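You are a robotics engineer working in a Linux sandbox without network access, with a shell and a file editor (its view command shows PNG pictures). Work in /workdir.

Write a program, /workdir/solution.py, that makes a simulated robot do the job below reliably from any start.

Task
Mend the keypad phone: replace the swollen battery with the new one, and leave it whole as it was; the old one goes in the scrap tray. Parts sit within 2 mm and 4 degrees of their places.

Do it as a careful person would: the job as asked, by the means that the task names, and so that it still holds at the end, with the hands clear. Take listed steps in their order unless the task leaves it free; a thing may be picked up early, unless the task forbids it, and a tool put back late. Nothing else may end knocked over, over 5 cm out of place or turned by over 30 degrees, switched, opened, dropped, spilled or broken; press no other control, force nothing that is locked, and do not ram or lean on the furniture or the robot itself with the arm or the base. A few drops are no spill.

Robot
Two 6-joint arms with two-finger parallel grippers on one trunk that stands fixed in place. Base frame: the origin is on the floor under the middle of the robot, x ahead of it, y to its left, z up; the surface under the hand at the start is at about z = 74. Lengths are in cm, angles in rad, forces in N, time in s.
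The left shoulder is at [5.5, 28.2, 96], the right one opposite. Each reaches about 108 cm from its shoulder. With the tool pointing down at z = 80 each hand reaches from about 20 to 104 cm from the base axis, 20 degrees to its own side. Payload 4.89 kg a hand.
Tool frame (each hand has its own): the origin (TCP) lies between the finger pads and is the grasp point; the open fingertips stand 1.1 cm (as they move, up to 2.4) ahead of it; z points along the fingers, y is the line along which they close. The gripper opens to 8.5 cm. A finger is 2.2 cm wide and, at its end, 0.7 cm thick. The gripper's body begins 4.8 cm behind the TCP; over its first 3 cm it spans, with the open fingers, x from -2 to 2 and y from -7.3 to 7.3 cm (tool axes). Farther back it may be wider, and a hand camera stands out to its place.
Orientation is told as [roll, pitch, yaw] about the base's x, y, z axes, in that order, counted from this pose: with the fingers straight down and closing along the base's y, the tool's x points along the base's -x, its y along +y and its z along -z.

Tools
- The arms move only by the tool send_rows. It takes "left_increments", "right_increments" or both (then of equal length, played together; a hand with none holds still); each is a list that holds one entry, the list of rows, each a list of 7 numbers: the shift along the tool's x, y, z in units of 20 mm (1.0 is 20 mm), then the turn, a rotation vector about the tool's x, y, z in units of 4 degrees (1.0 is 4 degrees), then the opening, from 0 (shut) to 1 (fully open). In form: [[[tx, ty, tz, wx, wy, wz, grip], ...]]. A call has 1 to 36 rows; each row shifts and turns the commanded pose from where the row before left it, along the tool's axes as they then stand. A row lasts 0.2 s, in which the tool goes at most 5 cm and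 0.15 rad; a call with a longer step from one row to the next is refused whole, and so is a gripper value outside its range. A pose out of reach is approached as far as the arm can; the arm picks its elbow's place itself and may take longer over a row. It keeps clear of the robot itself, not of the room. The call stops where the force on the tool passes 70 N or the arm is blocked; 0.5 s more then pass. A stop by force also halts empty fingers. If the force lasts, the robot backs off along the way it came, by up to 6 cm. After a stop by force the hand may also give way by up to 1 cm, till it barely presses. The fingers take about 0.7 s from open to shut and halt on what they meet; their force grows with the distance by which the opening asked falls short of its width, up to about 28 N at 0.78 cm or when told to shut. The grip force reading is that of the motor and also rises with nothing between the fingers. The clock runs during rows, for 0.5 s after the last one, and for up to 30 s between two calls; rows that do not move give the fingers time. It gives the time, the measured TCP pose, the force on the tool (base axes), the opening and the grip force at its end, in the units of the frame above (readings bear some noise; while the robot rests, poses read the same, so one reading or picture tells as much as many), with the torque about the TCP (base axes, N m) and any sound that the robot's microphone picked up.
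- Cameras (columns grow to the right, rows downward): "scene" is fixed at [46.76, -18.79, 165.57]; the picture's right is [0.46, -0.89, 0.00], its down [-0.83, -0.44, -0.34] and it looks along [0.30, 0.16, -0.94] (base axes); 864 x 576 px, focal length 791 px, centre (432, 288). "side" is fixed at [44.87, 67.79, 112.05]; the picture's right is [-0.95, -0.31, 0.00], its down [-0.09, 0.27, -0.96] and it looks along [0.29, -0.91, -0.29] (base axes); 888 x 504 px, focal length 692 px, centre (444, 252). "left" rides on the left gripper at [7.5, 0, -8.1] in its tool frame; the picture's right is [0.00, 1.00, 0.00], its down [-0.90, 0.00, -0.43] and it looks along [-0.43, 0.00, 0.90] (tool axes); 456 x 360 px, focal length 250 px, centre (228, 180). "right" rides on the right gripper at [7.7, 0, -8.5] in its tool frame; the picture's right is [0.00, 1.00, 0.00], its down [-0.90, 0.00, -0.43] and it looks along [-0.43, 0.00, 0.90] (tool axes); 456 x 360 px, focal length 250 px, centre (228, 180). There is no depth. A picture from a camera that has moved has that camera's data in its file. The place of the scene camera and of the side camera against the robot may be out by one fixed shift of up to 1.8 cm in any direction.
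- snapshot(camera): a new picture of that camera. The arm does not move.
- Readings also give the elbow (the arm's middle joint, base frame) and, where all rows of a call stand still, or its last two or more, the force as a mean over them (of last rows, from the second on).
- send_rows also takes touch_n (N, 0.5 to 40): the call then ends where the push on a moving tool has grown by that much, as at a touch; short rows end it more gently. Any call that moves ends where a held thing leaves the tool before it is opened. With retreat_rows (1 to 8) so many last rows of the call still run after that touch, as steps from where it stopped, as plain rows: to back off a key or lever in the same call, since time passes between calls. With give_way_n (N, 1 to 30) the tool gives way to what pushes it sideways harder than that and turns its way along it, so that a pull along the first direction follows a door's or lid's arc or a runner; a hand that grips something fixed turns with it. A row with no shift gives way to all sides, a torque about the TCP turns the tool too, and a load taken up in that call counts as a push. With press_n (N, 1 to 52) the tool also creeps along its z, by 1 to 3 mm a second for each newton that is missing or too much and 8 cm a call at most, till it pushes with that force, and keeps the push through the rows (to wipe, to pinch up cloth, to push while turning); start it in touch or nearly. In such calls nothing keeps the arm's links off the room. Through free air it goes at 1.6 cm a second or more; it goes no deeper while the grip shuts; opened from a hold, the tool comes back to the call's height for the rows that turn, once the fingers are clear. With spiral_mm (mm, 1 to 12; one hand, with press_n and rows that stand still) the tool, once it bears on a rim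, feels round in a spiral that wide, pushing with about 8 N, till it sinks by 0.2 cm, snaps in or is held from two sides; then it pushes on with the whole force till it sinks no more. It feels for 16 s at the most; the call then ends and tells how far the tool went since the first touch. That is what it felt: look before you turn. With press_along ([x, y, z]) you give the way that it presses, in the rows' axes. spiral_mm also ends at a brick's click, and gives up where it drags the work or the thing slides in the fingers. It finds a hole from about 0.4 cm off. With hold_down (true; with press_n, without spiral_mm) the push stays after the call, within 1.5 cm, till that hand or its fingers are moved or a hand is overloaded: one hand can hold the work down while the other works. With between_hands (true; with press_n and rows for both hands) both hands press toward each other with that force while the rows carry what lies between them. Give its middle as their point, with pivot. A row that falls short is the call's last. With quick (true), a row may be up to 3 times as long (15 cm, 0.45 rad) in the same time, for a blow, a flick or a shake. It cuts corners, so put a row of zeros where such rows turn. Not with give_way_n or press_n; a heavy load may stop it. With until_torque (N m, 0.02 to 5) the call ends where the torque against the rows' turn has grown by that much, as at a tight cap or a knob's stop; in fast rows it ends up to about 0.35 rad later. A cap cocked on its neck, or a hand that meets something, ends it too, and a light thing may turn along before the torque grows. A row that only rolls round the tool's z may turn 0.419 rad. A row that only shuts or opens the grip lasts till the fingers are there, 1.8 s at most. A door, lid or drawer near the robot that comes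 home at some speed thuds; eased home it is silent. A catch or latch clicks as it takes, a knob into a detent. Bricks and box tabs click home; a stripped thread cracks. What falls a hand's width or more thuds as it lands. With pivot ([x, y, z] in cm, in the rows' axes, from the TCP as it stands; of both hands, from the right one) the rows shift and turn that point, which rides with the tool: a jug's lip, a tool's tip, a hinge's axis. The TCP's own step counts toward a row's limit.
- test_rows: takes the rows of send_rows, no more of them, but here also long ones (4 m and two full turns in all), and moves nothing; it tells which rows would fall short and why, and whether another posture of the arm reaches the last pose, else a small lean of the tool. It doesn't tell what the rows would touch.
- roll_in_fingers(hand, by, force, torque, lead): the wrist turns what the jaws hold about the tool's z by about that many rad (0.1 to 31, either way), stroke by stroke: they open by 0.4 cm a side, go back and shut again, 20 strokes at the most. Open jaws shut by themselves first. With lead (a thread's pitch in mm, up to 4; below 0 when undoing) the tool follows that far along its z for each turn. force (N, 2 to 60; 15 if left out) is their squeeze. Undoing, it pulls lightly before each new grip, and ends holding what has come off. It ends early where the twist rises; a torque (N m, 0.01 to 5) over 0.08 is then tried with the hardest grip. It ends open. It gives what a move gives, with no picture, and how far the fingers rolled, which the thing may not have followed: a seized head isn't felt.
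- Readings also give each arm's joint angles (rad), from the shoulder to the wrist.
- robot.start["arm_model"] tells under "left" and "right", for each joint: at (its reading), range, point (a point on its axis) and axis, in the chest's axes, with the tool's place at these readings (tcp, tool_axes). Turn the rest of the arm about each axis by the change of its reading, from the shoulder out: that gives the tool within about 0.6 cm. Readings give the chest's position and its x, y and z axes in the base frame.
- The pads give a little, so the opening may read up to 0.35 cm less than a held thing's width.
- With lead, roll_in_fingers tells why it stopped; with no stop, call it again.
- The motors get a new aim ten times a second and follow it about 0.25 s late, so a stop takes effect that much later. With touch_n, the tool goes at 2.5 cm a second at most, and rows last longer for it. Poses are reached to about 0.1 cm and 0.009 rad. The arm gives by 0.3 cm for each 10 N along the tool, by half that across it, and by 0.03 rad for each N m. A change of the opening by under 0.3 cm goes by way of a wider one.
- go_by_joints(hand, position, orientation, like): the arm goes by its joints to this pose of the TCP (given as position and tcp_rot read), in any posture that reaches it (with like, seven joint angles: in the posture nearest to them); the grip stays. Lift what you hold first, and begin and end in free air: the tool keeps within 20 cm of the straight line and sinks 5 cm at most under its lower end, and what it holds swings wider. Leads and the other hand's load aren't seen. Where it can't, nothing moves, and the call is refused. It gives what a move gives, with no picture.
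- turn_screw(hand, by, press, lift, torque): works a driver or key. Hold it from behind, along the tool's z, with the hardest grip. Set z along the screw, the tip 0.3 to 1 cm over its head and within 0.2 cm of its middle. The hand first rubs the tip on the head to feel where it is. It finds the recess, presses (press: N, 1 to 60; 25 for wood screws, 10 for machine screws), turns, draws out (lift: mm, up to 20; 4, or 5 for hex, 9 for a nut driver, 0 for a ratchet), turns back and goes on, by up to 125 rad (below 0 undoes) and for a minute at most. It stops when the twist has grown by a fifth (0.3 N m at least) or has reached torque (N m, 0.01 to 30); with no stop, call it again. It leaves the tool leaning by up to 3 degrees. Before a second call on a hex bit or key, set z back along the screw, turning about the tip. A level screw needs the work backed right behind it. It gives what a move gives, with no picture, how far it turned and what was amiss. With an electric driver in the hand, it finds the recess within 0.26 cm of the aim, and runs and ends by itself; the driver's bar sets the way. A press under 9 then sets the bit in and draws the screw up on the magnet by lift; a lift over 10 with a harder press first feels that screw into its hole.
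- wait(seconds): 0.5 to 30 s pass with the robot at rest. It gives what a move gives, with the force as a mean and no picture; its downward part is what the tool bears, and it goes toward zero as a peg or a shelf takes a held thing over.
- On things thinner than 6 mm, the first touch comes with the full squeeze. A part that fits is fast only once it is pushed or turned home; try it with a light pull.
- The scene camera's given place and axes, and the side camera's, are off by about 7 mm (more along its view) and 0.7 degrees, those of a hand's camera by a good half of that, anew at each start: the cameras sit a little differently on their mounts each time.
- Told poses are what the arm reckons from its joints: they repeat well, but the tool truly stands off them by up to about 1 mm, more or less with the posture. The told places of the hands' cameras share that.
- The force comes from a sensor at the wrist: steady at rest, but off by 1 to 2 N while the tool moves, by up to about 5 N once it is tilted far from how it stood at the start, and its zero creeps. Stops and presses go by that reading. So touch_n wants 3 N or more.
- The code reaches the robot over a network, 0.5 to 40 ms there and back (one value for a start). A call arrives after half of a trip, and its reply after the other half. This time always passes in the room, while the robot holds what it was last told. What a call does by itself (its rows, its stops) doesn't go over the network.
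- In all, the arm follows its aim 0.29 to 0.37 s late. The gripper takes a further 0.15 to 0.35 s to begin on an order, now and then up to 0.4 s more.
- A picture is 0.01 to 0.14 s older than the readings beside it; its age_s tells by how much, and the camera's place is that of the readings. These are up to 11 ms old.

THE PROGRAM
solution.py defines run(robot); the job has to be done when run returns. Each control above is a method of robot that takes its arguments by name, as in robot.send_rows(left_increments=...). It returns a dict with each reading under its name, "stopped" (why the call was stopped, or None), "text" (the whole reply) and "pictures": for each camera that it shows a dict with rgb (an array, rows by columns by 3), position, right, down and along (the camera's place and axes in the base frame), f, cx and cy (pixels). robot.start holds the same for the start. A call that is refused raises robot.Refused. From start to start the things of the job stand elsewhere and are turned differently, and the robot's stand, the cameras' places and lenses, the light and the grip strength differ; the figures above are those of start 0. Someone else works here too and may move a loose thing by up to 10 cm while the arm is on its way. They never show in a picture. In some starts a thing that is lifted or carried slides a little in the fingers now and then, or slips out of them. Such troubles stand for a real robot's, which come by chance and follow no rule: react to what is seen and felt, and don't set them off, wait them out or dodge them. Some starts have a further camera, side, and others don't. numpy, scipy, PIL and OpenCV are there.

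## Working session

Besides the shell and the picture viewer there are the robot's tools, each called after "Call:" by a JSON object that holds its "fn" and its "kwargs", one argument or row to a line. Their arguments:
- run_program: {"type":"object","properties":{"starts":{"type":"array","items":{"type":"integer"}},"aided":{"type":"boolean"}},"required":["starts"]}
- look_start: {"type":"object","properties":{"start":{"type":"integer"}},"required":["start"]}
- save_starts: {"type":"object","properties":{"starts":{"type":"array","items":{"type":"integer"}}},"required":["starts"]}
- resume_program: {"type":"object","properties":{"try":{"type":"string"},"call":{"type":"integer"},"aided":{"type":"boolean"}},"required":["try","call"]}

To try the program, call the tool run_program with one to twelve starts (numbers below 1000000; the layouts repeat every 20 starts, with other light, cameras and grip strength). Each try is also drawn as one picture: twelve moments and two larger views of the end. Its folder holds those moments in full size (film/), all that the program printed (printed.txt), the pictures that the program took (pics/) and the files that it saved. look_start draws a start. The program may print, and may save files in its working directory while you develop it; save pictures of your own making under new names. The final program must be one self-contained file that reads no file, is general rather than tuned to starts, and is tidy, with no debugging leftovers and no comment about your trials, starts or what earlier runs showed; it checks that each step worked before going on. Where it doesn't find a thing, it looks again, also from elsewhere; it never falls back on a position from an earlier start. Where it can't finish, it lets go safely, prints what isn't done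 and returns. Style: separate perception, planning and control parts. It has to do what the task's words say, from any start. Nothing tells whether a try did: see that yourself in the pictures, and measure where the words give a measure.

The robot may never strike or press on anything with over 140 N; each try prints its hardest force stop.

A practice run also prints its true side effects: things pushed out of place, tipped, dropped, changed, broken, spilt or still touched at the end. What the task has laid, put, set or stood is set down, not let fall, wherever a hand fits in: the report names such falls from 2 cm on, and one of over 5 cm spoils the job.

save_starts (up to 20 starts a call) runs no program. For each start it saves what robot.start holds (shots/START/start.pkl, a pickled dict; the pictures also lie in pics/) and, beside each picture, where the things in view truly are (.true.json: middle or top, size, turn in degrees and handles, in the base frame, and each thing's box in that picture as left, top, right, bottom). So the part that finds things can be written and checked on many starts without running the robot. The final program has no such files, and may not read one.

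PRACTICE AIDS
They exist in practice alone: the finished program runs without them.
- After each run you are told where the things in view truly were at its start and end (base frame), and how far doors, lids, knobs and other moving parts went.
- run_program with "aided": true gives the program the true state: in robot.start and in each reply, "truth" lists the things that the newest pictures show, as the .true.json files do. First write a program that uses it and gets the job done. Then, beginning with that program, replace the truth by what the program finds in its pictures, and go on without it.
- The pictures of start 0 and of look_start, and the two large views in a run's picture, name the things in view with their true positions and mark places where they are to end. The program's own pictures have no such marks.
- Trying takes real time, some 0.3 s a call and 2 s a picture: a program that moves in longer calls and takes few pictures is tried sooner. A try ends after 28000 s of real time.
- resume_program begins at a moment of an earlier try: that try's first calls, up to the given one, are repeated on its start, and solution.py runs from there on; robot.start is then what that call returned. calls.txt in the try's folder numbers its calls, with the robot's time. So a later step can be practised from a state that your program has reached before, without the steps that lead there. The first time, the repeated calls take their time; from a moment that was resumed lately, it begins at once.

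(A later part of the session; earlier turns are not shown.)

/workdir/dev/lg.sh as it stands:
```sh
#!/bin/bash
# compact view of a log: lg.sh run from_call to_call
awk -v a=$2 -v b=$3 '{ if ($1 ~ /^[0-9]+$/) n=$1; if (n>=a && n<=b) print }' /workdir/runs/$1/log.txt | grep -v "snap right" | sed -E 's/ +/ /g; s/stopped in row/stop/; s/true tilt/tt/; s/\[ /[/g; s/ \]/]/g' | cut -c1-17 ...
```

Call:
{"fn": "run_program", "kwargs": {
  "starts": [17,18,0,1,12,6,19],
  "aided": true
}}

```text
start 17: the program ran to its end; ended at 212 s after 123 calls; force stops 0; side effects: none; picture: runs/060_start17/film.png
truly, at the start (base frame, cm): keypad phone middle [47.5, 14.7, 75.0], turned -91.0 degrees; new battery middle [61.1, 14.9, 75.6], turned -119.0 degrees; yellow back cover middle [47.4, 13.3, 75.5], turned -91.0 degrees; scrap top [62.5, -17.0, 74.4], turned -90.0 degrees; winding rod middle [65.6, 36.9, 79.2], turned -90.0 degrees; chuck body middle [52.5, 37.0, 75.4], turned -90.0 degrees; tool housing middle [65.5, 30.0, 79.0], turned -90.0 degrees; ball bearing middle [46.2, 37.0, 75.5], turned -90.0 degrees; knurled chuck nut middle [59.0, 33.5, 75.3], turned -90.0 degrees; scrap tray middle [62.5, -17.0, 75.2], turned -90.0 degrees; grey parts board middle [56.0, 33.5, 75.4], turned -90.0 degrees; nose piece middle [46.2, 30.0, 75.6], turned -90.0 degrees; leaflet middle [85.8, -6.5, 87.3], turned -76.0 degrees; gearbox middle [65.5, 60.0, 76.6], turned -90.0 degrees; leaflet middle [83.4, 48.5, 87.3], turned -90.0 degrees; grey parts board middle [56.0, 63.5, 74.6], turned -90.0 degrees
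truly, at the end (base frame, cm): keypad phone middle [47.3, 14.7, 75.0], turned -90.0 degrees; new battery middle [47.4, 13.2, 75.3], turned -90.0 degrees; yellow back cover middle [47.3, 13.3, 75.5], turned -91.0 degrees; swollen battery middle [62.5, -17.1, 74.7], turned 90.0 degrees; scrap top [62.5, -17.0, 74.4], turned -90.0 degrees; ball bearing middle [46.2, 37.0, 75.5], turned -90.0 degrees; chuck body middle [52.5, 37.0, 75.4], turned -90.0 degrees; grey parts board middle [56.0, 63.5, 74.6], turned -90.0 degrees; winding rod middle [65.6, 36.9, 79.2], turned -90.0 degrees; gearbox middle [65.5, 60.0, 76.6], turned -90.0 degrees; nose piece middle [46.2, 30.0, 75.6], turned -90.0 degrees; grey parts board middle [56.0, 33.5, 75.4], turned -90.0 degrees; knurled chuck nut middle [59.0, 33.5, 75.3], turned -90.0 degrees; cleaned phone frame middle [66.0, -62.3, 75.7], turned -90.0 degrees; tool housing middle [65.5, 30.0, 79.0], turned -90.0 degrees; scrap tray middle [62.5, -17.0, 75.2], turned -90.0 degrees
The phone has its new battery and is closed; the old one is in the scrap tray.

start 18: the program ran to its end; ended at 204 s after 119 calls; force stops 0; side effects: none; picture: runs/060_start18/film.png
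truly, at the start (base frame, cm): keypad phone middle [67.7, 1.6, 75.0], turned -109.0 degrees; new battery middle [64.9, 16.6, 75.6], turned -92.0 degrees; yellow back cover middle [67.2, 0.2, 75.5], turned -109.0 degrees; scrap top [72.5, -17.0, 74.4], turned -90.0 degrees; tool housing middle [75.5, 30.0, 79.0], turned -90.0 degrees; winding rod middle [75.6, 36.9, 79.2], turned -90.0 degrees; knurled chuck nut middle [69.0, 33.5, 75.3], turned -90.0 degrees; collet middle [62.5, 30.0, 75.1], turned -90.0 degrees; chuck body middle [62.5, 37.0, 75.4], turned -90.0 degrees; grey parts board middle [66.0, 33.5, 75.4], turned -90.0 degrees; nose piece middle [56.2, 30.0, 75.6], turned -90.0 degrees; ball bearing middle [56.2, 37.0, 75.5], turned -90.0 degrees; scrap tray middle [72.5, -17.0, 75.2], turned -90.0 degrees; battery board middle [64.9, 16.6, 74.6], turned -92.0 degrees; leaflet middle [93.4, 48.5, 87.3], turned -90.0 degrees; gearbox middle [75.5, 60.0, 76.6], turned -90.0 degrees
truly, at the end (base frame, cm): keypad phone middle [67.7, 1.4, 75.0], turned -109.0 degrees; new battery middle [67.2, 0.1, 75.3], turned -109.0 degrees; yellow back cover middle [67.2, 0.1, 75.5], turned -109.0 degrees; swollen battery middle [72.4, -17.0, 74.7], turned 90.0 degrees; scrap top [72.5, -17.0, 74.4], turned -90.0 degrees; ball bearing middle [56.2, 37.0, 75.5], turned -90.0 degrees; chuck body middle [62.5, 37.0, 75.4], turned -90.0 degrees; nose piece middle [56.2, 30.0, 75.6], turned -90.0 degrees; grey parts board middle [66.0, 63.5, 74.6], turned -90.0 degrees; collet middle [62.5, 30.0, 75.1], turned -90.0 degrees; grey parts board middle [66.0, 33.5, 75.4], turned -90.0 degrees; knurled chuck nut middle [69.0, 33.5, 75.3], turned -90.0 degrees; winding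 rod middle [75.6, 36.9, 79.2], turned -90.0 degrees; gearbox middle [75.5, 60.0, 76.6], turned -90.0 degrees; cleaned phone frame middle [76.0, -62.3, 75.7], turned -90.0 degrees; scrap tray middle [72.5, -17.0, 75.2], turned -90.0 degrees
The phone has its new battery and is closed; the old one is in the scrap tray.

start 0: the program ran to its end; ended at 204 s after 123 calls; force stops 0; side effects: none; picture: runs/060_start0/film.png
truly, at the start (base frame, cm): keypad phone middle [70.4, -7.8, 75.0], turned -107.0 degrees; new battery middle [75.0, 8.5, 75.6], turned -95.0 degrees; yellow back cover middle [70.0, -9.2, 75.5], turned -107.0 degrees; scrap top [77.5, -27.0, 74.4], turned -90.0 degrees; winding rod middle [80.6, 26.9, 79.2], turned -90.0 degrees; chuck body middle [67.5, 27.0, 75.4], turned -90.0 degrees; ball bearing middle [61.2, 27.0, 75.5], turned -90.0 degrees; tool housing middle [80.5, 20.0, 79.0], turned -90.0 degrees; collet middle [67.5, 20.0, 75.1], turned -90.0 degrees; knurled chuck nut middle [74.0, 23.5, 75.3], turned -90.0 degrees; nose piece middle [61.2, 20.0, 75.6], turned -90.0 degrees; grey parts board middle [71.0, 23.5, 75.4], turned -90.0 degrees; battery board middle [75.0, 8.5, 74.6], turned -95.0 degrees; scrap tray middle [77.5, -27.0, 75.2], turned -90.0 degrees; gearbox middle [80.5, 50.0, 76.6], turned -90.0 degrees; leaflet middle [98.4, 38.5, 87.3], turned -90.0 degrees
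truly, at the end (base frame, cm): keypad phone middle [70.3, -7.8, 75.0], turned -108.0 degrees; new battery middle [69.9, -9.2, 75.3], turned -108.0 degrees; yellow back cover middle [69.9, -9.1, 75.5], turned -108.0 degrees; swollen battery middle [77.4, -27.0, 74.7], turned 90.0 degrees; scrap top [77.5, -27.0, 74.4], turned -90.0 degrees; grey parts board middle [71.0, 53.5, 74.6], turned -90.0 degrees; ball bearing middle [61.2, 27.0, 75.5], turned -90.0 degrees; scrap tray middle [77.5, -27.0, 75.2], turned -90.0 degrees; chuck body middle [67.5, 27.0, 75.4], turned -90.0 degrees; gearbox middle [80.5, 50.0, 76.6], turned -90.0 degrees; nose piece middle [61.2, 20.0, 75.6], turned -90.0 degrees
The phone has its new battery and is closed; the old one is in the scrap tray.

start 1: the program ran to its end; ended at 216 s after 121 calls; force stops 0; side effects: none; picture: runs/060_start1/film.png
truly, at the start (base frame, cm): keypad phone middle [64.8, -8.1, 75.0], turned -67.0 degrees; new battery middle [63.9, 8.8, 75.6], turned -108.0 degrees; yellow back cover middle [65.4, -9.4, 75.5], turned -67.0 degrees; scrap top [72.5, -22.0, 74.4], turned -90.0 degrees; nose piece middle [56.2, 25.0, 75.6], turned -90.0 degrees; tool housing middle [75.5, 25.0, 79.0], turned -90.0 degrees; ball bearing middle [56.2, 32.0, 75.5], turned -90.0 degrees; battery board middle [63.9, 8.8, 74.6], turned -108.0 degrees; knurled chuck nut middle [69.0, 28.5, 75.3], turned -90.0 degrees; chuck body middle [62.5, 32.0, 75.4], turned -90.0 degrees; grey parts board middle [66.0, 28.5, 75.4], turned -90.0 degrees; winding rod middle [75.6, 31.9, 79.2], turned -90.0 degrees; scrap tray middle [72.5, -22.0, 75.2], turned -90.0 degrees; leaflet middle [93.4, 43.5,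 87.3], turned -90.0 degrees
truly, at the end (base frame, cm): keypad phone middle [71.1, -4.8, 75.0], turned -68.0 degrees; new battery middle [71.6, -6.1, 75.3], turned -68.0 degrees; yellow back cover middle [71.6, -6.1, 75.5], turned -68.0 degrees; swollen battery middle [72.5, -22.1, 74.7], turned 90.0 degrees; scrap top [72.5, -22.0, 74.4], turned -90.0 degrees; ball bearing middle [56.2, 32.0, 75.5], turned -90.0 degrees; grey parts board middle [66.0, 58.5, 74.6], turned -90.0 degrees; chuck body middle [62.5, 32.0, 75.4], turned -90.0 degrees; nose piece middle [56.2, 25.0, 75.6], turned -90.0 degrees; gearbox middle [75.5, 55.0, 76.6], turned -90.0 degrees; scrap tray middle [72.5, -22.0, 75.2], turned -90.0 degrees; grey parts board middle [66.0, 28.5, 75.4], turned -90.0 degrees; knurled chuck nut middle [69.0, 28.5, 75.3], turned -90.0 degrees; winding rod middle [75.6, 31.9, 79.2], turned -90.0 degrees; cleaned phone frame middle [76.0, -67.3, 75.7], turned -90.0 degrees
The phone has its new battery and is closed; the old one is in the scrap tray.

start 12: the program ran to its end; ended at 221 s after 127 calls; force stops 0; side effects: none; picture: runs/060_start12/film.png
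truly, at the start (base frame, cm): keypad phone middle [72.6, -8.6, 75.0], turned -101.0 degrees; new battery middle [60.9, 11.1, 75.6], turned -118.0 degrees; yellow back cover middle [72.3, -10.0, 75.5], turned -101.0 degrees; scrap top [60.7, -8.2, 74.4], turned -179.0 degrees; battery board middle [60.9, 11.1, 74.6], turned -118.0 degrees; nose piece middle [51.2, 25.0, 75.6], turned -90.0 degrees; collet middle [57.5, 25.0, 75.1], turned -90.0 degrees; tool housing middle [70.5, 25.0, 79.0], turned -90.0 degrees; scrap tray middle [60.7, -8.2, 75.2], turned -179.0 degrees; knurled chuck nut middle [64.0, 28.5, 75.3], turned -90.0 degrees; grey parts board middle [61.0, 28.5, 75.4], turned -90.0 degrees; ball bearing middle [51.2, 32.0, 75.5], turned -90.0 degrees; chuck body middle [57.5, 32.0, 75.4], turned -90.0 degrees; winding rod middle [70.6, 31.9, 79.2], turned -90.0 degrees; leaflet middle [92.0, -3.9, 87.3], turned -96.0 degrees
truly, at the end (base frame, cm): keypad phone middle [72.6, -8.4, 75.0], turned -101.0 degrees; new battery middle [72.3, -9.8, 75.3], turned -101.0 degrees; yellow back cover middle [72.3, -9.8, 75.5], turned -101.0 degrees; swollen battery middle [60.6, -8.2, 74.7], turned 91.0 degrees; scrap top [60.7, -8.2, 74.4], turned -179.0 degrees; grey parts board middle [61.0, 58.5, 74.6], turned -90.0 degrees; ball bearing middle [51.2, 32.0, 75.5], turned -90.0 degrees; chuck body middle [57.5, 32.0, 75.4], turned -90.0 degrees; gearbox middle [70.5, 55.0, 76.6], turned -90.0 degrees; nose piece middle [51.2, 25.0, 75.6], turned -90.0 degrees; grey parts board middle [61.0, 28.5, 75.4], turned -90.0 degrees; winding rod middle [70.6, 31.9, 79.2], turned -90.0 degrees; collet middle [57.5, 25.0, 75.1], turned -90.0 degrees; knurled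 chuck nut middle [64.0, 28.5, 75.3], turned -90.0 degrees; cleaned phone frame middle [71.0, -67.3, 75.7], turned -90.0 degrees; tool housing middle [70.5, 25.0, 79.0], turned -90.0 degrees
The phone has its new battery and is closed; the old one is in the scrap tray.

start 6: the program ran to its end; ended at 206 s after 123 calls; force stops 0; side effects: none; picture: runs/060_start6/film.png
truly, at the start (base frame, cm): keypad phone middle [63.0, -2.6, 75.0], turned -145.0 degrees; new battery middle [50.6, 15.1, 75.6], turned -127.0 degrees; yellow back cover middle [61.9, -3.4, 75.5], turned -145.0 degrees; scrap top [62.5, -17.0, 74.4], turned -90.0 degrees; scrap tray middle [62.5, -17.0, 75.2], turned -90.0 degrees; tool housing middle [65.5, 30.0, 79.0], turned -90.0 degrees; battery board middle [50.6, 15.1, 74.6], turned -127.0 degrees; collet middle [52.5, 30.0, 75.1], turned -90.0 degrees; nose piece middle [46.2, 30.0, 75.6], turned -90.0 degrees; knurled chuck nut middle [59.0, 33.5, 75.3], turned -90.0 degrees; winding rod middle [65.6, 36.9, 79.2], turned -90.0 degrees; grey parts board middle [56.0, 33.5, 75.4], turned -90.0 degrees; chuck body middle [52.5, 37.0, 75.4], turned -90.0 degrees; ball bearing middle [46.2, 37.0, 75.5], turned -90.0 degrees; leaflet middle [84.6, 2.8, 87.3], turned -79.0 degrees
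truly, at the end (base frame, cm): keypad phone middle [63.0, -2.4, 75.0], turned -146.0 degrees; new battery middle [61.8, -3.2, 75.3], turned -146.0 degrees; yellow back cover middle [61.9, -3.2, 75.5], turned -146.0 degrees; swollen battery middle [62.4, -17.0, 74.7], turned 90.0 degrees; scrap top [62.5, -17.0, 74.4], turned -90.0 degrees; ball bearing middle [46.2, 37.0, 75.5], turned -90.0 degrees; chuck body middle [52.5, 37.0, 75.4], turned -90.0 degrees; grey parts board middle [56.0, 63.5, 74.6], turned -90.0 degrees; nose piece middle [46.2, 30.0, 75.6], turned -90.0 degrees; winding rod middle [65.6, 36.9, 79.2], turned -90.0 degrees; gearbox middle [65.5, 60.0, 76.6], turned -90.0 degrees; grey parts board middle [56.0, 33.5, 75.4], turned -90.0 degrees; knurled chuck nut middle [59.0, 33.5, 75.3], turned -90.0 degrees; collet middle [52.5, 30.0, 75.1], turned -90.0 degrees; cleaned phone frame middle [66.0, -62.3, 75.7], turned -90.0 degrees; tool housing middle [65.5, 30.0, 79.0], turned -90.0 degrees
The phone has its new battery and is closed; the old one is in the scrap tray.

start 19: the program ran to its end; ended at 207 s after 119 calls; force stops 0; side effects: none; picture: runs/060_start19/film.png
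truly, at the start (base frame, cm): keypad phone middle [65.7, -10.3, 75.0], turned -141.0 degrees; new battery middle [59.1, 5.2, 75.6], turned -119.0 degrees; yellow back cover middle [64.6, -11.2, 75.5], turned -141.0 degrees; scrap top [67.5, -27.0, 74.4], turned -90.0 degrees; tool housing middle [70.5, 20.0, 79.0], turned -90.0 degrees; collet middle [57.5, 20.0, 75.1], turned -90.0 degrees; battery board middle [59.1, 5.2, 74.6], turned -119.0 degrees; nose piece middle [51.2, 20.0, 75.6], turned -90.0 degrees; knurled chuck nut middle [64.0, 23.5, 75.3], turned -90.0 degrees; winding rod middle [70.6, 26.9, 79.2], turned -90.0 degrees; grey parts board middle [61.0, 23.5, 75.4], turned -90.0 degrees; chuck body middle [57.5, 27.0, 75.4], turned -90.0 degrees; ball bearing middle [51.2, 27.0, 75.5], turned -90.0 degrees; scrap tray middle [67.5, -27.0, 75.2], turned -90.0 degrees; leaflet middle [90.1, -18.2, 87.3], turned -77.0 degrees; leaflet middle [88.4, 38.5, 87.3], turned -90.0 degrees
truly, at the end (base frame, cm): keypad phone middle [65.5, -10.5, 75.0], turned -141.0 degrees; new battery middle [64.4, -11.4, 75.3], turned -141.0 degrees; yellow back cover middle [64.4, -11.3, 75.5], turned -141.0 degrees; swollen battery middle [67.4, -27.0, 74.7], turned 90.0 degrees; scrap top [67.5, -27.0, 74.4], turned -90.0 degrees; grey parts board middle [61.0, 53.5, 74.6], turned -90.0 degrees; scrap tray middle [67.5, -27.0, 75.2], turned -90.0 degrees; gearbox middle [70.5, 50.0, 76.6], turned -90.0 degrees; ball bearing middle [51.2, 27.0, 75.5], turned -90.0 degrees; chuck body middle [57.5, 27.0, 75.4], turned -90.0 degrees; nose piece middle [51.2, 20.0, 75.6], turned -90.0 degrees; winding rod middle [70.6, 26.9, 79.2], turned -90.0 degrees; grey parts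 board middle [61.0, 23.5, 75.4], turned -90.0 degrees; knurled chuck nut middle [64.0, 23.5, 75.3], turned -90.0 degrees; collet middle [57.5, 20.0, 75.1], turned -90.0 degrees
The phone has its new battery and is closed; the old one is in the scrap tray.
```

```bash
cd /workdir; python3 dev/sm.py 060; cat runs/060_start1/printed.txt; tail -n 12 runs/060_start1/calls.txt
```

```text
060_start0 COV <pop> -0.01 COV LOO <pop> FREE across FREE liftoff FREE SCRAP 0.03 SCRAP NB 0.09 NB SE 0.66 SE press <snap | stopped> SE BC <snap | stopped> -0.01 BC
060_start1 COV <pop> 0.01 COV LOO <pop> FREE across FREE liftoff FREE SCRAP -0.01 SCRAP NB 0.03 NB SE 0.67 SE press <snap | stopped> SE BC <snap | stopped> 0.04 BC
060_start6 COV <pop> 0.00 COV LOO <pop> FREE across FREE liftoff FREE SCRAP 0.00 SCRAP NB 0.09 NB SE 0.63 SE press <snap | stopped> SE BC <snap | stopped> 0.03 BC
060_start12 COV <pop> 0.04 COV LOO <pop> FREE across FREE liftoff FREE SCRAP 0.02 SCRAP NB 0.01 NB SE 0.64 SE press <snap | stopped> SE BC <snap | stopped> 0.02 BC
060_start17 COV <pop> 0.03 COV LOO <pop> FREE across FREE liftoff FREE SCRAP 0.02 SCRAP NB 0.03 NB SE !left@92 0.62 SE press <snap | stopped> SE BC 0.13 <snap | stopped> -0.01 BC
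060_start18 COV <pop> 0.04 COV LOO <pop> FREE across FREE liftoff FREE SCRAP 0.01 SCRAP NB 0.06 NB SE 0.64 SE press <snap | stopped> SE BC <snap | stopped> 0.00 BC
060_start19 COV <pop> 0.04 COV LOO <pop> FREE across FREE liftoff FREE SCRAP 0.01 SCRAP NB -0.00 NB SE 0.56 SE press <snap | stopped> SE BC <snap | stopped> 0.00 BC
The phone has its new battery and is closed; the old one is in the scrap tray.
110 195.9 s send_rows
111 197.8 s send_rows
112 201.3 s send_rows
113 201.4 s snapshot
114 203.0 s send_rows
115 207.1 s send_rows
116 208.4 s send_rows
117 209.5 s send_rows
118 211.3 s send_rows
119 211.3 s snapshot
120 212.8 s send_rows
121 216.5 s send_rows
```

View /workdir/runs/060_start1/film.png

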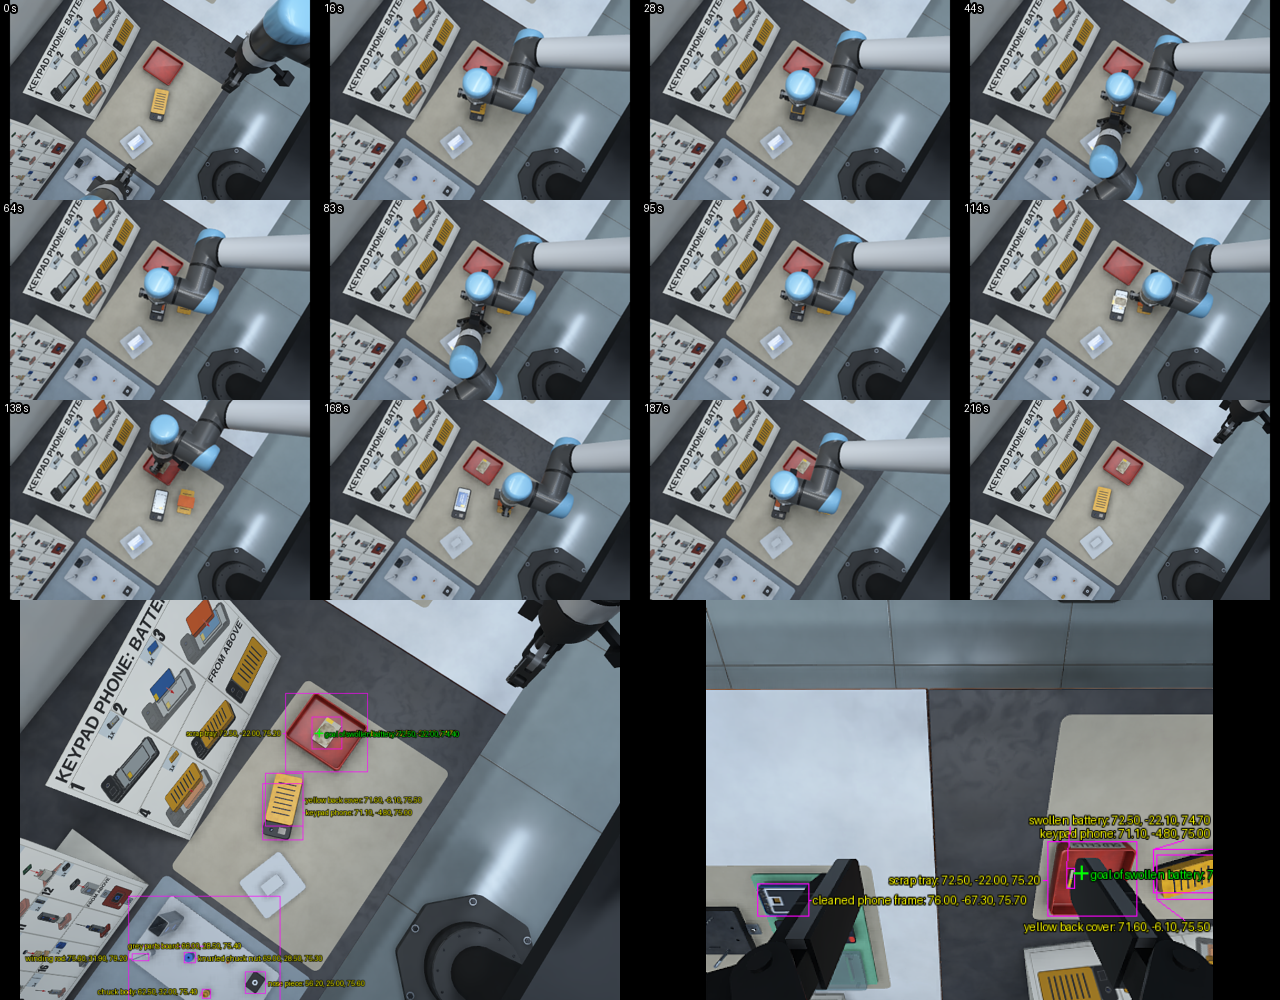

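```bash
cd /workdir; dev/lg.sh 060_start1 1 22 | cut -c1-200; echo ------; dev/lg.sh 060_start17 86 104 | cut -c1-220
```

```text
 1 [2.7] l n=10 p=[44.96 51.98 102.04] F=[0.8 -0.3 -0.4] w=8.51 gf=0.1 
 2 snap scene
 3 [4.8] r n=6 p=[58.01 -6.7 106.05] F=[0.3 0.3 0.3] w=8.51 gf=0.0 
 find phone: [65.86 -9.2 74.] yaw -66.6 tilt 0.0 ERR [0.03 0.55 0.] +0.4 tt 0 q=[0.94, 0.83, 0.83]
 find new battery: [64.23 9.47 75.3] yaw -107.3 tilt 0.0 ERR [-0.74 0.11 0.] +0.7 tt 0 q=[0.88, 0.88, 0.88, 0.88, 0.88]
 find scrap tray: [73.51 -22.25 74.] yaw 0.8 tilt 0.0 ERR [0.25 1.01 0.] +0.8 tt 0 q=[0.85, 0.84, 0.99, 0.84, 0.6]
 5 [9.6] r n=16 p=[57.05 -15.28 81.05] F=[0. -0.1 -0.1] w=5.04 gf=0.0 
 6 [14.1] r n=27 touch_n p=[57.05 -15.25 76.16] F=[0. 0.2 0.9] w=5.04 gf=0.2 stop 20 TOUCH
 -> survey True table 74.06
calibrate
 7 [16.2] r n=7 p=[65.8 -9.21 81.11] F=[0.6 -0.3 0.2] w=8.51 gf=0.1 
 find phone: [64.9 -9.17 74.06] yaw -66.8 tilt 0.0 ERR [-0.38 -0.33 0.06] +0.2 tt 0 q=[0.4, 0.38, 0.39, 0.0, 0.0, 0.0, 1.0]
 9 [18.0] r n=4 p=[57.29 -9.11 83.99] F=[-0.1 0.1 0.2] w=8.51 gf=0.0 
 11 [22.3] r n=18 p=[64.15 -7.34 85.05] F=[0.2 0.3 0.2] w=8.51 gf=0.0 
 13 [24.9] r n=9 p=[64.56 -8.22 82.1] F=[0.3 0.1 0.6] w=8.51 gf=0.1 
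 CAL [1.0, 1.0, 0.99, 1.0] [-0.35 -0.3 0.85 0.04 0.15 0.34]
take_cover_off
 15 [28.2] r n=11 p=[64.91 -9.18 81.09] F=[-0.1 0.2 0.6] w=8.51 gf=0.0 
 find phone: [65.4 -9.42 74.06] yaw -67.1 tilt 0.0 ERR [0.05 0.04 0.06] -0.1 tt 0 q=[1.0]
pull_out back cover
 17 [32.0] l n=15 p=[60.65 1.57 87.53] F=[-0.9 2.3 -1.1] w=0.32 gf=0.1 
 18 [33.7] l n=5 p=[62.58 -2.83 79.44] F=[-0.4 2.9 -1.5] w=0.32 gf=0.0 
 find phone: [65.41 -9.42 74.06] yaw -67.1 tilt 0.0 ERR [0.05 0.04 0.06] -0.1 tt 0 q=[0.99]
 20 [36.4] l n=14 touch_n p=[62.57 -2.84 78.69] F=[-0.7 1.7 -0.9] w=0.32 gf=0.0 stop 10 TOUCH
 21 [38.8] l n=5 p=[62.55 -2.8 78.65] F=[-4.8 4.7 16.9] w=0.0 gf=0.0 
take back cover
 22 [41.9] r n=12 touch_n p=[65.34 -9.41 77.47] F=[0.6 0.3 0.3] w=7.04 gf=0.1 
------
 86 [149.9] r n=2 p=[47.34 13.27 80.96] F=[-0.1 0.2 -0.5] w=4.96 gf=0.1 
fit new battery
 87 [151.5] r n=2 p=[47.28 13.2 81.02] F=[0. 0.2 -0.2] w=8.52 gf=0.1 
 find new battery: [47.3 13.23 75.01] yaw -90.0 tilt 0.0 ERR [-0.03 -0.1 0.01] +0.0 tt 0 q=[0.93, 0.93, 0.93, 0.93, 0.93]
 find phone: [47.28 13.23 74.01] yaw -90.2 tilt 0.0 ERR [0.07 -0.12 0.01] -0.2 tt 0 q=[0.91, 0.91, 0.91, 0.91, 0.91]
fit seal
 89 [155.0] r n=13 p=[47.74 -0.98 81.08] F=[-0.3 0.2 -0.5] w=8.52 gf=0.1 
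 find seal: [47.71 -0.92 75.06] yaw -180.0 tilt 0.0 ERR [0.09 0.02 0.06] +0.0 tt 0 q=[0.81, 1.0, 0.81, 0.81, 0.81]
take seal
 91 [157.7] r n=10 touch_n p=[47.65 -0.91 77.58] F=[0.1 0.5 0.5] w=5.52 gf=0.0 
 92 [159.9] r n=1 p=[47.63 -0.91 77.57] F=[-0.1 -0.1 0.] w=3.08 gf=2.0 stop 1 the held thing left the tool; the commanded pose is now the measured one
insert seal
 93 [163.5] r n=15 p=[47.34 17.45 79.4] F=[-0.1 -0.2 -0.2] w=3.04 gf=2.1 
 held[0.05 -0.01 0.] seal: [47.32 17.49 76.89] yaw -89.9 tilt 0.2 ERR [0.11 -0.08 0.09] +0.1 tt 0 q=[1.0]
 find phone: [47.31 13.18 74.01] yaw -90.2 tilt 0.0 ERR [0.12 -0.09 0.01] -0.2 tt 0 q=[1.0]
lower
 95 [165.0] r n=4 p=[47.36 13.15 79.35] F=[0.1 0.4 -0.6] w=3.04 gf=2.1 
 96 [167.1] r n=17 touch_n p=[47.28 13.12 78.14] F=[0. -0.1 0.2] w=3.08 gf=3.1 stop 8 TOUCH
 -> lower 0.6202401032184923 
 97 [168.7] r n=1 p=[47.28 13.12 78.15] F=[-0.3 0.1 -0.1] w=8.52 gf=0.0 
 98 [169.8] r n=2 p=[47.26 13.11 81.03] F=[-0.1 -0.1 -0.9] w=8.52 gf=0.0 
fit seal
 99 [170.8] r n=2 p=[47.36 13.17 81.01] F=[0.2 0.1 -0.6] w=8.52 gf=0.1 
 find seal: [47.28 13.26 75.01] yaw -90.3 tilt 0.0 ERR [0.04 -0.12 -0.09] -0.3 tt 0 q=[0.81, 0.81, 0.82, 0.81, 0.79, 0.5, 0.5, 0.5, 0.5, 0.5, 0.82, 0.81, 0.81, 0.81, 0.79, 0.9
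 find phone: [47.27 13.25 74.01] yaw -90.2 tilt 0.0 ERR [0.05 -0.13 0.01] -0.2 tt 0 q=[0.86, 0.86, 0.86, 0.86, 0.86]
press_home seal
 101 [172.8] r n=2 p=[44.22 13.26 80.99] F=[0.2 0.2 -0.3] w=5.32 gf=0.0 
 102 [176.6] r n=18 touch_n p=[44.22 13.28 77.93] F=[-0.5 -0.1 1.] w=5.32 gf=0.2 heard: snap | stop 16 TOUCH
 103 [178.0] r n=4 p=[44.22 13.29 81.07] F=[-0.2 0.1 -0.5] w=5.32 gf=0.1 
 -> press_home True 
fit seal
 104 [179.6] r n=2 p=[47.27 13.25 80.98] F=[0. -0.1 -0.1] w=8.52 gf=0.0 
```

```bash
cd /workdir; grep -n "find phone" runs/060_start1/log.txt | cut -c1-110; dev/lg.sh 060_start1 30 60 | cut -c1-200
```

```text
6:      find phone: [65.86 -9.2  74.  ] yaw -66.6 tilt 0.0  ERR [0.03 0.55 0.  ] +0.4 true tilt 0 q=[0.94, 0.8
15:      find phone: [64.9  -9.17 74.06] yaw -66.8 tilt 0.0  ERR [-0.38 -0.33  0.06] +0.2 true tilt 0 q=[0.4, 
26:      find phone: [65.4  -9.42 74.06] yaw -67.1 tilt 0.0  ERR [0.05 0.04 0.06] -0.1 true tilt 0 q=[1.0]
31:      find phone: [65.41 -9.42 74.06] yaw -67.1 tilt 0.0  ERR [0.05 0.04 0.06] -0.1 true tilt 0 q=[0.99]
54:      find phone: [65.41 -9.43 74.06] yaw -67.2 tilt 0.0  ERR [0.06 0.05 0.06] -0.2 true tilt 0 q=[1.0]
59:      find phone: [65.41 -9.43 74.06] yaw -67.2 tilt 0.0  ERR [0.07 0.04 0.06] -0.2 true tilt 0 q=[0.98]
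74:      find phone: [65.4  -9.44 74.06] yaw -67.1 tilt 0.0  ERR [0.07 0.03 0.06] -0.1 true tilt 0 q=[1.0]
87:      find phone: [65.41 -9.42 74.06] yaw -67.2 tilt 0.0  ERR [ 0.02 -0.04  0.06] -0.2 true tilt 0 q=[0.59,
134:      find phone: [71.61 -6.12 74.06] yaw -68.3 tilt 0.0  ERR [ 0.02 -0.02  0.06] -0.3 true tilt 0 q=[0.95
138:      find phone: [71.59 -6.13 74.06] yaw -68.3 tilt 0.0  ERR [ 0.02 -0.04  0.06] -0.3 true tilt 0 q=[1.0]
149:      find phone: [71.59 -6.12 74.06] yaw -68.3 tilt 0.0  ERR [ 0.01 -0.04  0.06] -0.3 true tilt 0 q=[1.0]
161:      find phone: [71.62 -6.14 74.06] yaw -68.3 tilt 0.0  ERR [ 0.04 -0.02  0.06] -0.3 true tilt 0 q=[1.0]
172:      find phone: [71.6  -6.13 74.06] yaw -68.3 tilt 0.0  ERR [ 0.02 -0.04  0.06] -0.3 true tilt 0 q=[1.0]
182:      find phone: [71.6  -6.11 74.06] yaw -68.4 tilt 0.0  ERR [ 0.01 -0.03  0.06] -0.4 true tilt 0 q=[1.0]
194:      find phone: [71.58 -6.15 74.06] yaw -68.3 tilt 0.0  ERR [ 0.03 -0.06  0.06] -0.3 true tilt 0 q=[1.0]
205:      find phone: [71.6  -6.07 74.06] yaw -68.3 tilt 0.0  ERR [-0.04 -0.01  0.06] -0.3 true tilt 0 q=[1.0]
 30 [60.8] r n=3 p=[56.97 -15.24 81.04] F=[0.3 0.7 -0.2] w=7.04 gf=0.0 
take_cover_off
 31 [62.5] r n=2 p=[56.97 -15.24 81.05] F=[0.4 0.3 -0.2] w=8.51 gf=0.1 
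 find back cover: [57.03 -15.28 74.06] yaw -67.2 tilt 0.0 ERR [0.08 -0.01 0.06] -0.2 tt 0 q=[1.0]
loosen_seal
 33 [64.2] r n=4 p=[65.41 -9.44 81.09] F=[0.2 0. -0.1] w=8.51 gf=0.1 
 find seal: [65.43 -9.47 75.06] yaw -67.3 tilt 0.0 ERR [0.07 -0. 0.06] -0.3 tt 0 q=[1.0]
 find phone: [65.41 -9.43 74.06] yaw -67.2 tilt 0.0 ERR [0.06 0.05 0.06] -0.2 tt 0 q=[1.0]
pull_out seal
 35 [68.1] l n=15 p=[60.66 1.48 87.63] F=[-1.6 2.3 -0.7] w=0.2 gf=0.0 
 36 [69.8] l n=5 p=[62.54 -2.93 79.58] F=[-1.4 2.3 -1.4] w=0.2 gf=0.1 
 find phone: [65.41 -9.43 74.06] yaw -67.2 tilt 0.0 ERR [0.07 0.04 0.06] -0.2 tt 0 q=[0.98]
 38 [73.0] l n=15 touch_n p=[62.49 -2.88 78.67] F=[-1.6 1.7 -0.5] w=0.16 gf=0.1 stop 13 TOUCH
 39 [74.7] l n=5 p=[62.48 -2.87 78.65] F=[-5.6 3.3 18.1] w=0.0 gf=2.5 
take seal
 40 [77.4] r n=10 touch_n p=[65.33 -9.44 77.49] F=[0.4 0.7 0.3] w=5.53 gf=0.0 
 41 [79.7] r n=1 p=[65.37 -9.49 77.61] F=[-3. -0.7 5.] w=3.76 gf=23.1 heard: pop
 42 [81.6] r n=6 p=[65.43 -9.44 77.66] F=[0.5 0. 1.5] w=3.83 gf=17.8 
 43 [82.9] r n=1 p=[65.41 -9.43 77.59] F=[0.2 0.5 0.1] w=5.53 gf=0.0 
 44 [84.0] r n=2 p=[65.43 -9.46 81.] F=[0.6 -0.1 -0.4] w=5.53 gf=0.1 
 45 [85.9] l n=6 p=[60.6 1.6 86.51] F=[-0.8 2.2 -1.9] w=1.01 gf=0.1 
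 46 [89.7] l n=15 p=[44.83 51.92 101.92] F=[0.3 -1. -0.2] w=1.01 gf=0.1 
free_old_battery
 47 [91.4] r n=2 p=[65.43 -9.45 80.99] F=[-0.2 0.1 -0.3] w=8.51 gf=0.1 
 find seal: [65.4 -9.41 75.06] yaw -67.2 tilt 0.0 ERR [0.01 -0.01 -0.04] -0.2 tt 0 q=[0.81, 0.81, 0.86, 0.81, 0.81]
 find phone: [65.4 -9.44 74.06] yaw -67.1 tilt 0.0 ERR [0.07 0.03 0.06] -0.1 tt 0 q=[1.0]
 find back cover: [56.96 -15.27 74.06] yaw -67.2 tilt 0.0 ERR [0.05 -0.06 0.06] -0.2 tt 0 q=[0.81, 0.62, 0.63, 1.0]
take seal
 49 [94.9] r n=10 touch_n p=[65.46 -9.46 77.64] F=[0.3 0. 0.3] w=5.53 gf=0.1 
 50 [96.9] r n=1 p=[65.47 -9.46 77.67] F=[-0.3 0.5 1.4] w=3.76 gf=20.2 
lay_seal_across
 51 [100.8] r n=16 p=[65.5 -9.47 77.88] F=[-0.3 -0.3 3.4] w=3.8 gf=20.0 
 52 [102.1] r n=1 p=[65.42 -9.51 77.78] F=[0.9 0.5 0.1] w=5.47 gf=0.0 
 53 [103.2] r n=2 p=[65.42 -9.51 80.96] F=[0. -0.1 -0.2] w=5.47 gf=0.2 
free_old_battery
 54 [104.3] r n=2 p=[65.51 -9.42 81.08] F=[0. 0.1 -0.3] w=8.51 gf=0.0 
 find seal: [65.41 -9.48 75.26] yaw -157.4 tilt 0.0 ERR [0.02 0.07 0.06] -0.4 tt 0 q=[1.0]
 find phone: [65.41 -9.42 74.06] yaw -67.2 tilt 0.0 ERR [0.02 -0.04 0.06] -0.2 tt 0 q=[0.59, 0.68, 1.0, 0.59, 1.0]
 find back cover: [56.99 -15.25 74.06] yaw -67.3 tilt 0.0 ERR [0.04 -0.03 0.06] -0.3 tt 0 q=[1.0]
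lift_seal_off
 56 [107.9] r n=13 p=[65.42 -9.5 81.03] F=[0.5 0. -0.3] w=7.52 gf=0.1 
 57 [111.2] r n=13 touch_n p=[65.46 -9.49 76.27] F=[0.5 0.3 0.2] w=7.52 gf=0.0 
 58 [112.5] r n=1 p=[65.44 -9.5 76.17] F=[-0.3 0.2 0.2] w=6.25 gf=0.8 
 59 [114.4] r n=6 p=[56.94 -15.26 77.17] F=[0.2 -0.1 0.] w=6.25 gf=0.6 
 60 [116.1] r n=5 touch_n p=[56.93 -15.23 76.09] F=[0.9 -0.2 0.5] w=6.28 gf=0.9 
```

```bash
cd /workdir; dev/lg.sh 060_start1 60 90 | cut -c1-220
```

```text
 60 [116.1] r n=5 touch_n p=[56.93 -15.23 76.09] F=[0.9 -0.2 0.5] w=6.28 gf=0.9 
 61 [117.4] r n=1 p=[56.92 -15.24 76.04] F=[0.4 -0.1 0.6] w=7.56 gf=0.0 
 62 [118.7] r n=3 p=[56.94 -15.24 81.04] F=[0.2 0.5 -0.8] w=7.56 gf=0.1 
free_old_battery
 63 [120.2] r n=4 p=[65.41 -9.5 81.05] F=[-0.1 -0.1 -0.4] w=8.51 gf=0.0 
 find old battery: [65.54 -9.38 75.26] yaw -157.2 tilt 0.0 ERR [-0.04 -0. 0.06] -0.2 tt 0 q=[1.0]
 find seal: [56.9 -15.2 75.11] yaw -157.0 tilt 0.0 ERR [-0.01 -0. 0.11] +0.0 tt 0 q=[0.9, 0.9, 0.98, 0.9, 0.9]
scrap_old_battery
 65 [121.5] r n=2 p=[65.57 -9.39 81.02] F=[0. -0.2 0.] w=8.51 gf=0.0 
 find old battery: [65.55 -9.38 75.26] yaw -157.2 tilt 0.0 ERR [-0.05 0. 0.06] -0.2 tt 0 q=[1.0]
take old battery
 67 [124.5] r n=11 touch_n p=[65.53 -9.43 77.36] F=[0.5 0.5 0.1] w=6.64 gf=0.0 
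 68 [126.7] r n=1 p=[65.6 -9.39 77.36] F=[0.4 0.4 0.3] w=5.6 gf=24.9 
 69 [130.8] r n=17 p=[75.49 -22.21 79.08] F=[0.5 0.1 -0.2] w=5.6 gf=25.3 
 find scrap tray: [72.5 -22.06 74.06] yaw -0.1 tilt 0.0 ERR [0.06 -0. 0.06] -0.1 tt 0 q=[0.0, 0.0, 0.84, 0.0, 0.0, 0.0, 0.0, 0.0, 0.0, 0.0, 1.0]
lower
 71 [132.5] r n=3 p=[72.47 -22.01 79.04] F=[0.5 0.2 -0.2] w=5.6 gf=25.1 
 72 [135.5] r n=15 touch_n p=[72.47 -22.04 76.55] F=[0.5 0.1 0.6] w=5.6 gf=25.8 stop 12 TOUCH
 -> lower -0.009911481883676743 
 73 [136.8] r n=1 p=[72.47 -22.04 76.55] F=[0.4 0.2 0.] w=6.61 gf=0.1 
 74 [138.1] r n=3 p=[72.46 -22.02 81.06] F=[0.5 0.3 -0.6] w=6.61 gf=0.1 
scrap_old_battery
 75 [139.2] r n=2 p=[72.46 -22.02 81.07] F=[0.4 0.3 -0.6] w=8.51 gf=0.0 
 find old battery: [72.52 -22.14 74.46] yaw 90.6 tilt 0.0 ERR [-0.04 -0.02 0.06] +0.6 tt 0 q=[1.0]
 find scrap tray: [72.47 -22.03 74.06] yaw -0.1 tilt 0.0 ERR [0.03 -0.03 0.06] -0.1 tt 0 q=[0.96]
fit new battery
 77 [142.3] r n=11 p=[64.16 9.4 81.17] F=[0.8 -0.2 0.] w=8.51 gf=0.2 
 find new battery: [63.97 8.8 75.36] yaw -107.6 tilt 0.0 ERR [-0.02 0.07 0.06] +0.4 tt 0 q=[0.93, 0.93, 0.93, 0.93, 0.93]
take new battery
 79 [145.3] r n=11 touch_n p=[63.96 8.79 77.84] F=[0.4 0.5 0.1] w=5.0 gf=0.1 
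 80 [147.3] r n=1 p=[63.95 8.79 77.84] F=[0.5 0.3 0.5] w=3.6 gf=24.8 
insert new battery
 81 [150.2] r n=11 p=[63.77 -5.5 79.44] F=[0.7 0.6 -0.3] w=3.6 gf=25.0 
 held[0.03 -0.02 0.] new battery: [63.76 -5.51 76.96] yaw -67.2 tilt 0.1 ERR [-0. -0.04 0.06] -0.2 tt 1 q=[0.88, 0.88, 0.88, 0.88, 0.88]
 find phone: [71.61 -6.12 74.06] yaw -68.3 tilt 0.0 ERR [0.02 -0.02 0.06] -0.3 tt 0 q=[0.95, 0.95, 0.95, 0.95, 0.95]
 83 [152.4] r n=5 p=[70.03 -2.1 79.45] F=[0.4 0. 0.] w=3.6 gf=24.4 
 held[-0.03 -0.01 0.] new battery: [70.01 -2.08 76.97] yaw -68.0 tilt 0.4 ERR [-0.02 0.02 0.07] -0.0 tt 1 q=[0.88, 0.88, 0.88, 0.88, 0.88]
 find phone: [71.59 -6.13 74.06] yaw -68.3 tilt 0.0 ERR [0.02 -0.04 0.06] -0.3 tt 0 q=[1.0]
lower
 85 [154.1] r n=4 p=[71.59 -6.11 79.4] F=[0.4 0.7 -0.3] w=3.6 gf=24.7 
 86 [157.7] r n=17 touch_n p=[71.64 -6.06 77.57] F=[1.3 0.5 0.4] w=3.6 gf=25.1 stop 15 TOUCH
 -> lower 0.030128890980307688 
 87 [159.0] r n=1 p=[71.64 -6.06 77.57] F=[0.5 0.3 -0.1] w=5.0 gf=0.1 
 88 [160.1] r n=2 p=[71.63 -6.08 81.08] F=[0. 0.5 -0.6] w=5.0 gf=0.0 
fit new battery
 89 [161.8] r n=2 p=[71.59 -6.09 81.05] F=[0.2 0.5 -0.2] w=8.51 gf=0.1 
 find new battery: [71.61 -6.11 75.06] yaw -68.2 tilt 0.0 ERR [0.01 0. 0.06] -0.2 tt 2 q=[0.93, 0.93, 0.93, 0.93, 0.93]
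 find phone: [71.59 -6.12 74.06] yaw -68.3 tilt 0.0 ERR [0.01 -0.04 0.06] -0.3 tt 0 q=[1.0]
fit seal
```

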